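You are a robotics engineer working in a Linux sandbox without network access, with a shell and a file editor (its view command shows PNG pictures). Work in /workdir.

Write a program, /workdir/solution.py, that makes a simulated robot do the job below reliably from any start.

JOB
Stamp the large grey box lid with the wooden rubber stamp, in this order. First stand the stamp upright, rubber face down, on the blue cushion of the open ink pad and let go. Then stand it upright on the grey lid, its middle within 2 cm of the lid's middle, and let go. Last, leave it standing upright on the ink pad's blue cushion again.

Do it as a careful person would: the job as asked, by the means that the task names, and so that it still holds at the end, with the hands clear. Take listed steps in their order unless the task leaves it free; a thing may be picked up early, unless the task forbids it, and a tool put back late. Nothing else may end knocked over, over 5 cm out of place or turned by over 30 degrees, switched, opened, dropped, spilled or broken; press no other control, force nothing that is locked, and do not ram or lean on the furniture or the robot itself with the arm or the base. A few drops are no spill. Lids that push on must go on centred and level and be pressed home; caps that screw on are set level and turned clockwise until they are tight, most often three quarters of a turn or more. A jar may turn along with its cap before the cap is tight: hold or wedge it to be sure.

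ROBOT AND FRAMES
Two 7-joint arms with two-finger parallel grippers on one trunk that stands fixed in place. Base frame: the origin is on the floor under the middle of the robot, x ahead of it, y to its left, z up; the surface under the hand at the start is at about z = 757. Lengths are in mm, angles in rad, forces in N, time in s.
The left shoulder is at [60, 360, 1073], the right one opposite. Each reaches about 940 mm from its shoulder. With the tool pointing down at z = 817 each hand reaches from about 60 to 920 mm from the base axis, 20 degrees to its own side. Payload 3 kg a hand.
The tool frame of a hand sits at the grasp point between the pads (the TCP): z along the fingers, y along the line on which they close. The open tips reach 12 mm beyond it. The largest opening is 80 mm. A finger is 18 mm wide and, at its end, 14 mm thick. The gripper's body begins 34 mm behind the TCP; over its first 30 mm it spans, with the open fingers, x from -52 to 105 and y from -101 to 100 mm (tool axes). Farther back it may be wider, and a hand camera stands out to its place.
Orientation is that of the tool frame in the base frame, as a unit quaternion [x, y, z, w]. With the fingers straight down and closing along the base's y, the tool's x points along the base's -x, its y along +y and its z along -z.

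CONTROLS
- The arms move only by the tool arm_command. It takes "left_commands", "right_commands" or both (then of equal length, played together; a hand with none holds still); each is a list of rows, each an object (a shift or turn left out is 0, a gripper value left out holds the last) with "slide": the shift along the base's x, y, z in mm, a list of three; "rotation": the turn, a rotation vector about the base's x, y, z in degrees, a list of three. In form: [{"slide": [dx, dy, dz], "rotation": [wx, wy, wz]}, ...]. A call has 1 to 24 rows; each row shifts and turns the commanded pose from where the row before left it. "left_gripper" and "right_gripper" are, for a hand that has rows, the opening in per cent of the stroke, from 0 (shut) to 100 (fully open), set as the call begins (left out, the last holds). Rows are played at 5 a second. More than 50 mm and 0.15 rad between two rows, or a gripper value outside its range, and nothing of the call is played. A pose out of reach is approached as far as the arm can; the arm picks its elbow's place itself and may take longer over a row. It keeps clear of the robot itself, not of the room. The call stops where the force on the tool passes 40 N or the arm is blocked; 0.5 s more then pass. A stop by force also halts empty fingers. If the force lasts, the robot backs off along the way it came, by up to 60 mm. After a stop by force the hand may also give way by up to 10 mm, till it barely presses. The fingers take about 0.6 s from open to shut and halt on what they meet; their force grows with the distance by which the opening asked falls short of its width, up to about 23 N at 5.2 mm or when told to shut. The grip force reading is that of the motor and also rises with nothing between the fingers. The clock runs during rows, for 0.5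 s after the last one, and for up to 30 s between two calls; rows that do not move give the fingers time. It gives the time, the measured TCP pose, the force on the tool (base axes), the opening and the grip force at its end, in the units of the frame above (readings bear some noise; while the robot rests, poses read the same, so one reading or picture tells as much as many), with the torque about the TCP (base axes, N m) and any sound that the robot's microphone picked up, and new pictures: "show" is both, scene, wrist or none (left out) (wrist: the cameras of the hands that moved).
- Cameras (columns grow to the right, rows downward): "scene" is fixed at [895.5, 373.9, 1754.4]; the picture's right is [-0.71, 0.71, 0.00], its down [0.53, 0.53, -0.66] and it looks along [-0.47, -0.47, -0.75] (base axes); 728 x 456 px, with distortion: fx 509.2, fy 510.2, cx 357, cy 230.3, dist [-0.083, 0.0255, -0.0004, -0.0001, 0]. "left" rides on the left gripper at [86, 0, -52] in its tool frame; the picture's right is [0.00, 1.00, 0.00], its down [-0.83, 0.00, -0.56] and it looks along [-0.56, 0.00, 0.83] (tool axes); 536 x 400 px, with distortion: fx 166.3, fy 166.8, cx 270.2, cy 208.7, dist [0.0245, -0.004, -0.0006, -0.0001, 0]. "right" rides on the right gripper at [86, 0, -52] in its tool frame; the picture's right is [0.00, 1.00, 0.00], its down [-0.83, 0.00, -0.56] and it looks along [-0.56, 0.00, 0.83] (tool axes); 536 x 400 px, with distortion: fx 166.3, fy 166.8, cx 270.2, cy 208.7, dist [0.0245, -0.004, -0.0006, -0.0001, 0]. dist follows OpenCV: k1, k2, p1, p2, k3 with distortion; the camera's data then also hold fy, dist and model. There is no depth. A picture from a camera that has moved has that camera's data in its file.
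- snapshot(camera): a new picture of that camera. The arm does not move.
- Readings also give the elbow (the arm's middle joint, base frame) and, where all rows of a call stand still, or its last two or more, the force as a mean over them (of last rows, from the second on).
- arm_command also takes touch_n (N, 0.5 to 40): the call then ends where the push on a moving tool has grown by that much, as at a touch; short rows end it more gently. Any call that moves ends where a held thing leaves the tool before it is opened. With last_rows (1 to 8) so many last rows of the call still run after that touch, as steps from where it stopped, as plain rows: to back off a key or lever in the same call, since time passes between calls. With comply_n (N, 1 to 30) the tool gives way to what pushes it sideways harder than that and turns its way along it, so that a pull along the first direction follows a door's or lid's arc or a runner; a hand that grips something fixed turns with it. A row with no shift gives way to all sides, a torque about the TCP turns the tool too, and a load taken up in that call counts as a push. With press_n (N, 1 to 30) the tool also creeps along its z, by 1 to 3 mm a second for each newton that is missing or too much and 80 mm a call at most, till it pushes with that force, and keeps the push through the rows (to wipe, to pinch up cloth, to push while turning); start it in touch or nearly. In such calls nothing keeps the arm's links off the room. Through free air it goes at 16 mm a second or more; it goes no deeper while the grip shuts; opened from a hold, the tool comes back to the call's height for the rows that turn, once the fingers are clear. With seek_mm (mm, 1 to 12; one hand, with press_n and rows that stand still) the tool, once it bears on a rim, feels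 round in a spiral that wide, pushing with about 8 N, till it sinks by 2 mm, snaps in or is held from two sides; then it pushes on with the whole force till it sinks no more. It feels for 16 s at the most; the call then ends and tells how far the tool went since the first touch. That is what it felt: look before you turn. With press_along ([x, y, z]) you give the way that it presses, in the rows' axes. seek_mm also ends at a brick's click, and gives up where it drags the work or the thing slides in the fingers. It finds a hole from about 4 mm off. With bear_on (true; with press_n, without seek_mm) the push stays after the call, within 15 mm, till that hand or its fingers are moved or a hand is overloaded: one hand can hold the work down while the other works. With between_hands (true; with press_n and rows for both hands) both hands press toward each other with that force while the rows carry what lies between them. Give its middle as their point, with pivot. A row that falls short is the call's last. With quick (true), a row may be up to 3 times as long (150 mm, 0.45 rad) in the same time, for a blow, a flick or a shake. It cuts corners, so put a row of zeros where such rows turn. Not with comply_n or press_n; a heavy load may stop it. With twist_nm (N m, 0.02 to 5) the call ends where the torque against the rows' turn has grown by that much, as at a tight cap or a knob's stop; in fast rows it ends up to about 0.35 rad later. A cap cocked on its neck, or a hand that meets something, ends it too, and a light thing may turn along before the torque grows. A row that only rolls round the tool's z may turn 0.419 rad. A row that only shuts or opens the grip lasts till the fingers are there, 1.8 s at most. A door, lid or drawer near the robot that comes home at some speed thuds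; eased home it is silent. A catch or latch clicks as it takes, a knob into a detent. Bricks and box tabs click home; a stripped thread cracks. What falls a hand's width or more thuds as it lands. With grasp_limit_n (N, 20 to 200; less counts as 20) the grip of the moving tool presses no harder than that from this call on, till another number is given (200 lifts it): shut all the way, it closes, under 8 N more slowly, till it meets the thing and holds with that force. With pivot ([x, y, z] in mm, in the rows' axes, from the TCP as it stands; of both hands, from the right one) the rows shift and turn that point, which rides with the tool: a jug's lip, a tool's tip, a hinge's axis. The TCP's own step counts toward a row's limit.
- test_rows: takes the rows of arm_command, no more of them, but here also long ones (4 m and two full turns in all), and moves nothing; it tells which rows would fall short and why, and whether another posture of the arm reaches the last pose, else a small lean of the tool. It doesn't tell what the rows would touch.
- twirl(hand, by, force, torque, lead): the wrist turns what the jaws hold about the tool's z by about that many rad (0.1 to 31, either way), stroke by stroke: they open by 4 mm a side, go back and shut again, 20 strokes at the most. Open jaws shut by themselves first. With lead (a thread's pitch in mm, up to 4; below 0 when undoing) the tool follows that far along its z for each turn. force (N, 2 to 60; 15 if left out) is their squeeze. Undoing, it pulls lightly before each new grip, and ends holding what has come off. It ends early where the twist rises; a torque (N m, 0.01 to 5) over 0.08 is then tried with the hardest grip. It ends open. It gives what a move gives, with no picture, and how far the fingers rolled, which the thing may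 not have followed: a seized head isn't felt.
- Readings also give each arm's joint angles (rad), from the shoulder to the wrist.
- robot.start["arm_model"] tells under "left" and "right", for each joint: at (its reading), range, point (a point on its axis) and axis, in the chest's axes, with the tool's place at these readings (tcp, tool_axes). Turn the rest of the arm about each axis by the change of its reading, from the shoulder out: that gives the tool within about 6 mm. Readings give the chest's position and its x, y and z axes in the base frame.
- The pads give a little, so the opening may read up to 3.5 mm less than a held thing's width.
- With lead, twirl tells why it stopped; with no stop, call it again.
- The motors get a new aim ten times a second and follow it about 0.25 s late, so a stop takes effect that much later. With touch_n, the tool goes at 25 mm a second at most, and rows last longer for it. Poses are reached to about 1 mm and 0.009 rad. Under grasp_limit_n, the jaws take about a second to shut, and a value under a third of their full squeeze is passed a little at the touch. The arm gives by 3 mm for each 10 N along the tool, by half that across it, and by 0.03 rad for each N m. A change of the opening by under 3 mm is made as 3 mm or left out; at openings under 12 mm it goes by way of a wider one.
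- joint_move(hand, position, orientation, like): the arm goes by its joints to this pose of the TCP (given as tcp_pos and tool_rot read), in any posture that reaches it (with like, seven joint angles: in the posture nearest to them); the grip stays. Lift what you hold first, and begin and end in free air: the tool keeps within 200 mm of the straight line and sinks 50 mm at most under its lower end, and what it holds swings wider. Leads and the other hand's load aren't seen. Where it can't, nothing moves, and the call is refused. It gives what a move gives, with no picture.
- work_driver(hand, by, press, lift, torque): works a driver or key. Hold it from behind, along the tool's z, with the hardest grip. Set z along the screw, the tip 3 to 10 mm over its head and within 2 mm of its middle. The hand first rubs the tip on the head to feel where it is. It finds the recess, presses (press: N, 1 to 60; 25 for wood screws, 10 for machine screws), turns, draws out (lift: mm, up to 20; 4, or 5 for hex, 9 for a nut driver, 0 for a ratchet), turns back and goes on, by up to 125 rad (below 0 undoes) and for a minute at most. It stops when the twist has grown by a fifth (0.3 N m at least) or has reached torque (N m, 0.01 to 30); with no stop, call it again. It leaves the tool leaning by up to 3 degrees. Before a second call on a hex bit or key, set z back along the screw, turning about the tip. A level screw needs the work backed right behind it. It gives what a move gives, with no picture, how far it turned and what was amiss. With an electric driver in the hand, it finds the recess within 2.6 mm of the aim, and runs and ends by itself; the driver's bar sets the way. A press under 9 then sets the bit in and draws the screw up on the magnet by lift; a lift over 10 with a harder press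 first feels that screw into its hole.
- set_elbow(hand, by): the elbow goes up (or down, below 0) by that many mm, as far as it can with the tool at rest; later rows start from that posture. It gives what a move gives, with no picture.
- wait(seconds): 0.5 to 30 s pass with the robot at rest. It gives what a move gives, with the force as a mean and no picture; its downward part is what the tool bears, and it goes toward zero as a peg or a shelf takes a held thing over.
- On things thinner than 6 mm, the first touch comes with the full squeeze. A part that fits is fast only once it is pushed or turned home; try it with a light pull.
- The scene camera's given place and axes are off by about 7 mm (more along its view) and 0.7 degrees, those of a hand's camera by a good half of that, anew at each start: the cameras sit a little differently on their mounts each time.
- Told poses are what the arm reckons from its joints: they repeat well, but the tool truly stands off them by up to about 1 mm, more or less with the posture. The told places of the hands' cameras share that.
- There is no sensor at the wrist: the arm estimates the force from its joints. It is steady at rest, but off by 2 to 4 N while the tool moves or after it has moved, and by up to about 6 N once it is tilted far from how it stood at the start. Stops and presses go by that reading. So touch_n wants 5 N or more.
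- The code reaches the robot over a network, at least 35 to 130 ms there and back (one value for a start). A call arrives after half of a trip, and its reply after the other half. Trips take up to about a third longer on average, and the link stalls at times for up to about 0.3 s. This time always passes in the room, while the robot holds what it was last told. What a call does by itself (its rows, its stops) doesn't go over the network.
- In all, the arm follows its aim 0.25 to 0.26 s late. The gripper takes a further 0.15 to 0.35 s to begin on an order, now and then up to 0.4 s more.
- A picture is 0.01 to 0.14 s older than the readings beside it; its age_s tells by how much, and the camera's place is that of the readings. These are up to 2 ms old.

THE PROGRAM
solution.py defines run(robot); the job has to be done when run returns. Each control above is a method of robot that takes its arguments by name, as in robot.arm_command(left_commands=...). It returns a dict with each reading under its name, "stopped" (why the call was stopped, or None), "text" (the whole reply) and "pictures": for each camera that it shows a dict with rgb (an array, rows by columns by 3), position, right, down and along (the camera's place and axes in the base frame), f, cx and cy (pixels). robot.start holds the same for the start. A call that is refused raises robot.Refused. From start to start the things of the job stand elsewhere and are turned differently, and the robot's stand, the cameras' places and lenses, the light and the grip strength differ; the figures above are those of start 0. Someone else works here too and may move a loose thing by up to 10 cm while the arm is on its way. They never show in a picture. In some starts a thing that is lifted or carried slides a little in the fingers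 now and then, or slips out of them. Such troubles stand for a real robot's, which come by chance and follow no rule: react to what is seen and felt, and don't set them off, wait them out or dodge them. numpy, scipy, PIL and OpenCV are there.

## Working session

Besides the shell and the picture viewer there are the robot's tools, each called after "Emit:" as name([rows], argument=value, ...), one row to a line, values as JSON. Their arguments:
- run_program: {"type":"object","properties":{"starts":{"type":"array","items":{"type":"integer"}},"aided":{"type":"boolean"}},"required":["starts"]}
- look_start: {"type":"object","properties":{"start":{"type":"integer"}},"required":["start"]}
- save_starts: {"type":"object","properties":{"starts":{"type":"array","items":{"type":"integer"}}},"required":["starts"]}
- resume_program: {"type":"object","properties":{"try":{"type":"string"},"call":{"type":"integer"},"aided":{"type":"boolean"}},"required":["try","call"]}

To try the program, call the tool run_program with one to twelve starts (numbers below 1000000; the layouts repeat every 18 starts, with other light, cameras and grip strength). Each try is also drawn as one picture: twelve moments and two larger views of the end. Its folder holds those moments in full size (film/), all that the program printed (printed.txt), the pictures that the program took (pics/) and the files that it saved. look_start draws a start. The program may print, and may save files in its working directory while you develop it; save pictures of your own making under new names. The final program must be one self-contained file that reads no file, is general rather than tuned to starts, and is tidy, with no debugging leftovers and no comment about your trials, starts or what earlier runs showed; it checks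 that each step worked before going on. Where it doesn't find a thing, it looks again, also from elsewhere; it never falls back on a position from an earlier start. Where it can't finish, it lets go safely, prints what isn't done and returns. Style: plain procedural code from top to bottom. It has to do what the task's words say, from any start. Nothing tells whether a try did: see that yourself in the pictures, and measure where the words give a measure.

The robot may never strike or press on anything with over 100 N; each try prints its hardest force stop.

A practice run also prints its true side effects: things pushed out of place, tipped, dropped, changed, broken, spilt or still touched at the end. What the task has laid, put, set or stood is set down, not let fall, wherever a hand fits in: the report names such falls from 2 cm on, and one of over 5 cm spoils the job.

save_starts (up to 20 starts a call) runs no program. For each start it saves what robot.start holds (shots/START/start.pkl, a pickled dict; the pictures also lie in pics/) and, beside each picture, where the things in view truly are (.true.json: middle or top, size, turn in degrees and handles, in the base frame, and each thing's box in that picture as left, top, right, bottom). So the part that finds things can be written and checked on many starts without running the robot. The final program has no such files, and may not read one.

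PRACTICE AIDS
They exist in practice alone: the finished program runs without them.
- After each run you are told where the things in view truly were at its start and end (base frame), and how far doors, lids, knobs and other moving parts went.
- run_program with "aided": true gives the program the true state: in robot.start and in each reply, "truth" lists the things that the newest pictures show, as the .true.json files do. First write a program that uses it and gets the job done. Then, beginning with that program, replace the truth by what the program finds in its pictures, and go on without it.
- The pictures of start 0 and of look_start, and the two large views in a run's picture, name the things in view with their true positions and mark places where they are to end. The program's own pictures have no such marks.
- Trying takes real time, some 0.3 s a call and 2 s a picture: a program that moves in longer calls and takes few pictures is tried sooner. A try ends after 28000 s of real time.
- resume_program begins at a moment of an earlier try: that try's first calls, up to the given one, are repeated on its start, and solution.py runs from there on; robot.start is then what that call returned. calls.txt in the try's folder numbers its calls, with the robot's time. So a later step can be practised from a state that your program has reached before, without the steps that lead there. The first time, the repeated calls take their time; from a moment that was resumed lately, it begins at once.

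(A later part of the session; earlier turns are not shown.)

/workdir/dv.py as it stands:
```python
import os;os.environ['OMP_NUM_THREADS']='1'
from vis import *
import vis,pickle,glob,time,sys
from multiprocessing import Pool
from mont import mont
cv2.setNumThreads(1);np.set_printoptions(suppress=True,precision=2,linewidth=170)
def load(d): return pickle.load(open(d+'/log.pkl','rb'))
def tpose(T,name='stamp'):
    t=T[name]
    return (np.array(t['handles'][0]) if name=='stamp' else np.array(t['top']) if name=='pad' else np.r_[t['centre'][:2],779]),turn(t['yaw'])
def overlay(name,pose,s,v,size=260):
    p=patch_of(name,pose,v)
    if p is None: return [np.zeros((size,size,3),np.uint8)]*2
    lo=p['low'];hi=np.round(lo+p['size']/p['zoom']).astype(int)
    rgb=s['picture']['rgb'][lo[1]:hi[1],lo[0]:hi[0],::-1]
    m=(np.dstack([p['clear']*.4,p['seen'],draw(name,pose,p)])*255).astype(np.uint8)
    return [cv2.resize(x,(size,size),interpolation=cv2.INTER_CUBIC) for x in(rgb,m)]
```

View /workdir/pics/t10.png

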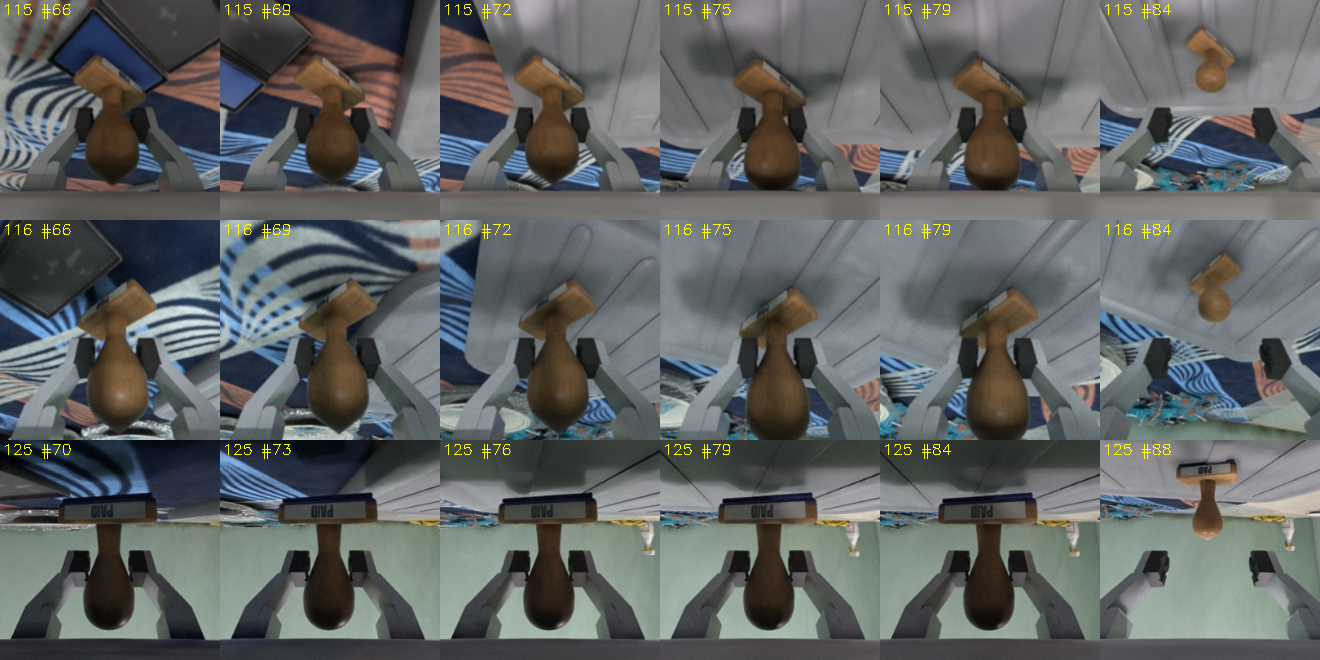

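View /workdir/runs/025_start125/film.png

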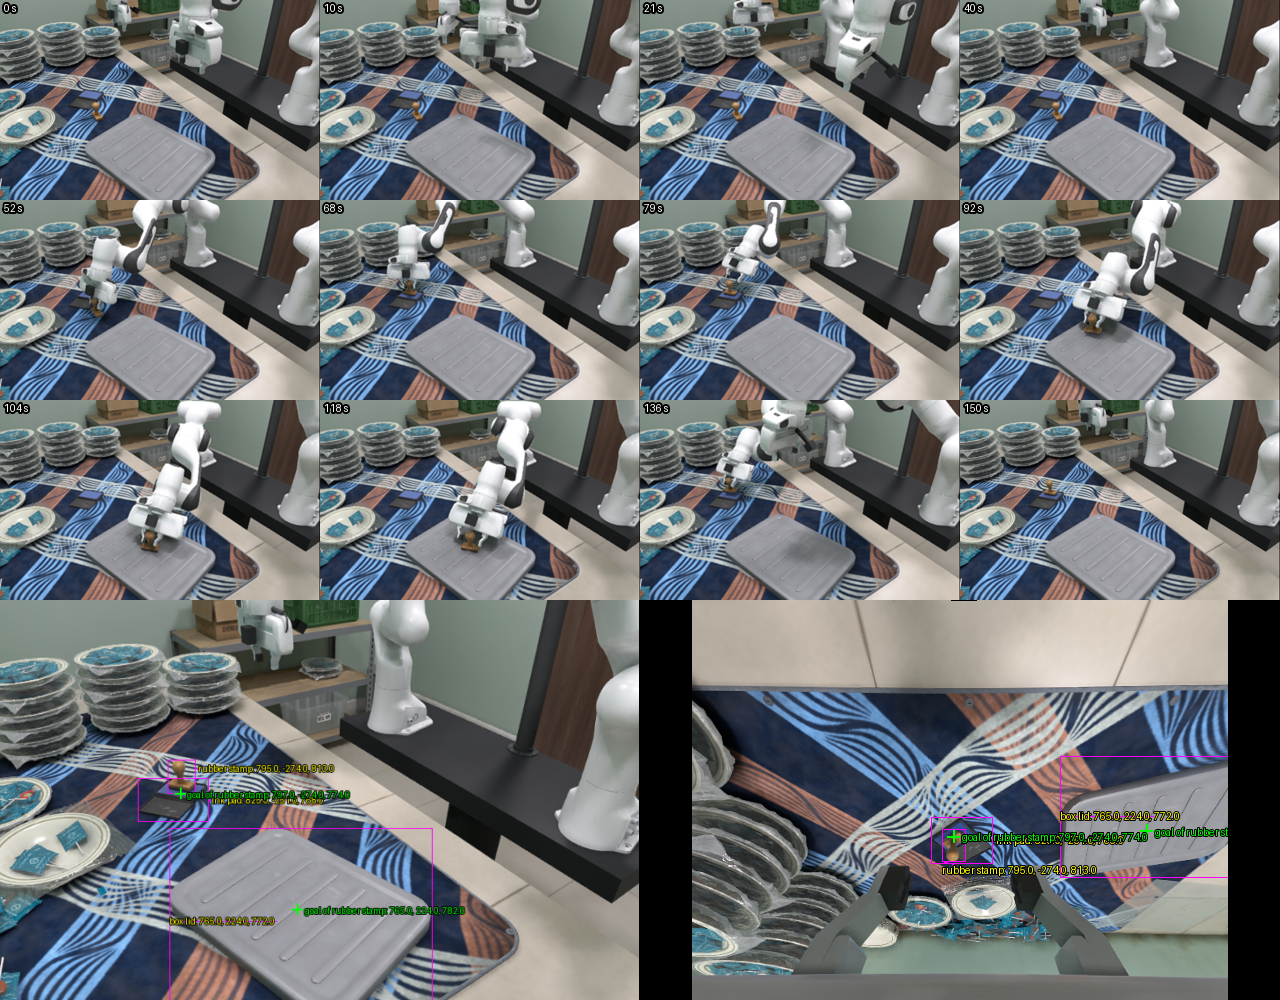

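Emit:
run_program(starts=[126,127,128,129,130,131])

```text
start 126: the program ran to its end; ended at 124 s after 119 calls; force stops 0; side effects: none; picture: runs/026_start126/film.png
truly, at the start (base frame, mm): rubber stamp middle [676.0, -395.0, 799.0], turned -90.0 degrees; ink pad top [535.0, -340.0, 774.0], turned 174.0 degrees; box lid middle [559.0, 117.0, 772.0], turned -37.0 degrees; lollipop gift pack middle [422.0, -858.0, 900.0], turned -5.0 degrees; lollipop gift pack middle [422.0, -855.0, 860.0], turned 180.0 degrees; lollipop gift pack middle [422.0, -851.0, 820.0], turned -10.0 degrees; lollipop gift pack middle [422.0, -850.0, 780.0], turned 180.0 degrees; lollipop gift pack middle [692.0, -810.0, 980.0], turned 10.0 degrees
truly, at the end (base frame, mm): rubber stamp middle [537.0, -339.0, 813.0], turned -5.0 degrees; ink pad top [535.0, -340.0, 774.0], turned 174.0 degrees; box lid middle [559.0, 117.0, 772.0], turned -37.0 degrees; ink pad middle [532.0, -376.0, 768.0], turned 174.0 degrees

start 127: the program ran to its end; ended at 132 s after 120 calls; force stops 0; side effects: none; picture: runs/026_start127/film.png
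truly, at the start (base frame, mm): rubber stamp middle [866.0, -79.0, 799.0], turned -90.0 degrees; ink pad top [479.0, -187.0, 774.0], turned 165.0 degrees; box lid middle [574.0, 63.0, 772.0], turned 169.0 degrees; ink pad middle [469.0, -222.0, 768.0], turned 165.0 degrees
truly, at the end (base frame, mm): rubber stamp middle [478.0, -188.0, 813.0], turned -16.0 degrees; ink pad top [479.0, -187.0, 774.0], turned 165.0 degrees; box lid middle [574.0, 63.0, 772.0], turned 169.0 degrees; ink pad middle [469.0, -222.0, 768.0], turned 165.0 degrees

start 128: the program ran to its end; ended at 119 s after 115 calls; force stops 0; side effects: none; picture: runs/026_start128/film.png
truly, at the start (base frame, mm): rubber stamp middle [647.0, -312.0, 799.0], turned -90.0 degrees; ink pad top [556.0, -161.0, 774.0], turned -18.0 degrees; box lid middle [640.0, 173.0, 772.0], turned -5.0 degrees; ink pad middle [567.0, -126.0, 768.0], turned -18.0 degrees; lollipop gift pack middle [742.0, -710.0, 980.0], turned 10.0 degrees; lollipop gift pack middle [742.0, -715.0, 940.0], turned 178.0 degrees; lollipop gift pack middle [742.0, -724.0, 900.0], turned 5.0 degrees; lollipop gift pack middle [472.0, -758.0, 900.0], turned -5.0 degrees; lollipop gift pack middle [742.0, -727.0, 860.0], turned -170.0 degrees; lollipop gift pack middle [472.0, -755.0, 860.0], turned 180.0 degrees; lollipop gift pack middle [472.0, -751.0, 820.0], turned -10.0 degrees; lollipop gift pack middle [734.0, -728.0, 820.0], turned 170.0 degrees; lollipop gift pack middle [472.0, -750.0, 780.0], turned 180.0 degrees; lollipop gift pack middle [728.0, -739.0, 780.0], turned 180.0 degrees
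truly, at the end (base frame, mm): rubber stamp middle [553.0, -158.0, 813.0], turned -17.0 degrees; ink pad top [556.0, -161.0, 774.0], turned -18.0 degrees; box lid middle [640.0, 173.0, 772.0], turned -5.0 degrees; lollipop gift pack middle [472.0, -758.0, 900.0], turned -5.0 degrees; lollipop gift pack middle [472.0, -755.0, 860.0], turned 180.0 degrees; lollipop gift pack middle [472.0, -751.0, 820.0], turned -10.0 degrees; lollipop gift pack middle [472.0, -750.0, 780.0], turned 180.0 degrees; lollipop gift pack middle [742.0, -710.0, 980.0], turned 10.0 degrees; lollipop gift pack middle [742.0, -715.0, 940.0], turned 178.0 degrees; lollipop gift pack middle [742.0, -724.0, 900.0], turned 5.0 degrees; lollipop gift pack middle [742.0, -727.0, 860.0], turned -170.0 degrees; lollipop gift pack middle [734.0, -728.0, 820.0], turned 170.0 degrees

start 129: the program ran to its end; ended at 124 s after 115 calls; force stops 0; side effects: none; picture: runs/026_start129/film.png
truly, at the start (base frame, mm): rubber stamp middle [852.0, -233.0, 799.0], turned -90.0 degrees; ink pad top [749.0, -82.0, 774.0], turned -93.0 degrees; box lid middle [649.0, 256.0, 772.0], turned -121.0 degrees; lollipop gift pack middle [522.0, -808.0, 900.0], turned -5.0 degrees; lollipop gift pack middle [522.0, -805.0, 860.0], turned 180.0 degrees; lollipop gift pack middle [522.0, -801.0, 820.0], turned -10.0 degrees; lollipop gift pack middle [522.0, -800.0, 780.0], turned 180.0 degrees; lollipop gift pack middle [792.0, -760.0, 980.0], turned 10.0 degrees; lollipop gift pack middle [792.0, -765.0, 940.0], turned 178.0 degrees; lollipop gift pack middle [792.0, -774.0, 900.0], turned 5.0 degrees; lollipop gift pack middle [792.0, -777.0, 860.0], turned -170.0 degrees;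 lollipop gift pack middle [784.0, -778.0, 820.0], turned 170.0 degrees; lollipop gift pack middle [778.0, -789.0, 780.0], turned 180.0 degrees; ink pad middle [785.0, -83.0, 768.0], turned -93.0 degrees
truly, at the end (base frame, mm): rubber stamp middle [748.0, -81.0, 813.0], turned -93.0 degrees; ink pad top [749.0, -82.0, 774.0], turned -93.0 degrees; box lid middle [649.0, 256.0, 772.0], turned -121.0 degrees; lollipop gift pack middle [522.0, -808.0, 900.0], turned -5.0 degrees; lollipop gift pack middle [522.0, -805.0, 860.0], turned 180.0 degrees; lollipop gift pack middle [522.0, -801.0, 820.0], turned -10.0 degrees; lollipop gift pack middle [522.0, -800.0, 780.0], turned 180.0 degrees; lollipop gift pack middle [792.0, -760.0, 980.0], turned 10.0 degrees; lollipop gift pack middle [792.0, -765.0, 940.0], turned 178.0 degrees

start 130: the program ran to its end; ended at 132 s after 127 calls; force stops 0; side effects: none; picture: runs/026_start130/film.png
truly, at the start (base frame, mm): rubber stamp middle [655.0, -151.0, 799.0], turned -90.0 degrees; ink pad top [464.0, -414.0, 774.0], turned -160.0 degrees; box lid middle [603.0, 199.0, 772.0], turned -110.0 degrees; ink pad middle [477.0, -448.0, 768.0], turned -160.0 degrees
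truly, at the end (base frame, mm): rubber stamp middle [465.0, -413.0, 813.0], turned -160.0 degrees; ink pad top [464.0, -414.0, 774.0], turned -160.0 degrees; box lid middle [603.0, 199.0, 772.0], turned -110.0 degrees; ink pad middle [477.0, -448.0, 768.0], turned -160.0 degrees

start 131: the program ran to its end; ended at 130 s after 124 calls; force stops 0; side effects: none; picture: runs/026_start131/film.png
truly, at the start (base frame, mm): rubber stamp middle [584.0, -214.0, 799.0], turned -90.0 degrees; ink pad top [753.0, -351.0, 774.0], turned -14.0 degrees; box lid middle [631.0, 251.0, 772.0], turned 88.0 degrees; ink pad middle [762.0, -316.0, 768.0], turned -14.0 degrees
truly, at the end (base frame, mm): rubber stamp middle [754.0, -348.0, 813.0], turned -15.0 degrees; ink pad top [753.0, -351.0, 774.0], turned -14.0 degrees; box lid middle [631.0, 251.0, 772.0], turned 88.0 degrees; ink pad middle [762.0, -316.0, 768.0], turned -14.0 degrees
```

```bash
cd /workdir && cat runs/026_*/printed.txt; timeout 550 python3 chk.py 026; md5sum solution.py v3_final.py
```

```text
126 #48 pad 3mm t0 a0.89 | #81 lid 2mm t0 a0.94 | #114 pad 2mm t0 a0.89   replans in carry at []
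127 #53 pad 2mm t0 a0.80 | #85 lid 3mm t0 a0.92 | #115 pad 2mm t0 a0.84   replans in carry at []
128 #47 pad 3mm t0 a0.86 | #80 lid 5mm t0 a0.93 | #110 pad 8mm t0 a0.92   replans in carry at []
129 #47 pad 6mm t0 a0.89 | #80 lid 2mm t0 a0.93 | #110 pad 0mm t0 a0.92   replans in carry at []
130 #50 pad 2mm t0 a0.86 | #86 lid 4mm t0 a0.83 | #122 pad 1mm t0 a0.88   replans in carry at []
131 #47 pad 9mm t0 a0.92 | #83 lid 11mm t0 a0.92 | #119 pad 11mm t0 a0.91   replans in carry at []
1721c78b9640973b6ee824f5afddcca2  solution.py
1721c78b9640973b6ee824f5afddcca2  v3_final.py
```

View /workdir/pics/chk_026.png

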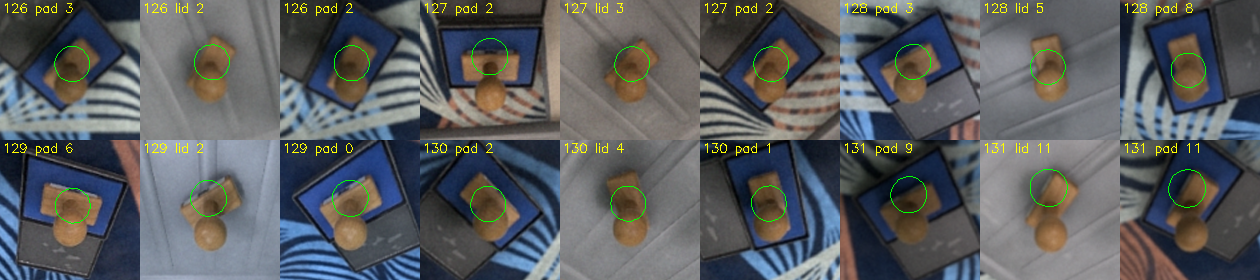

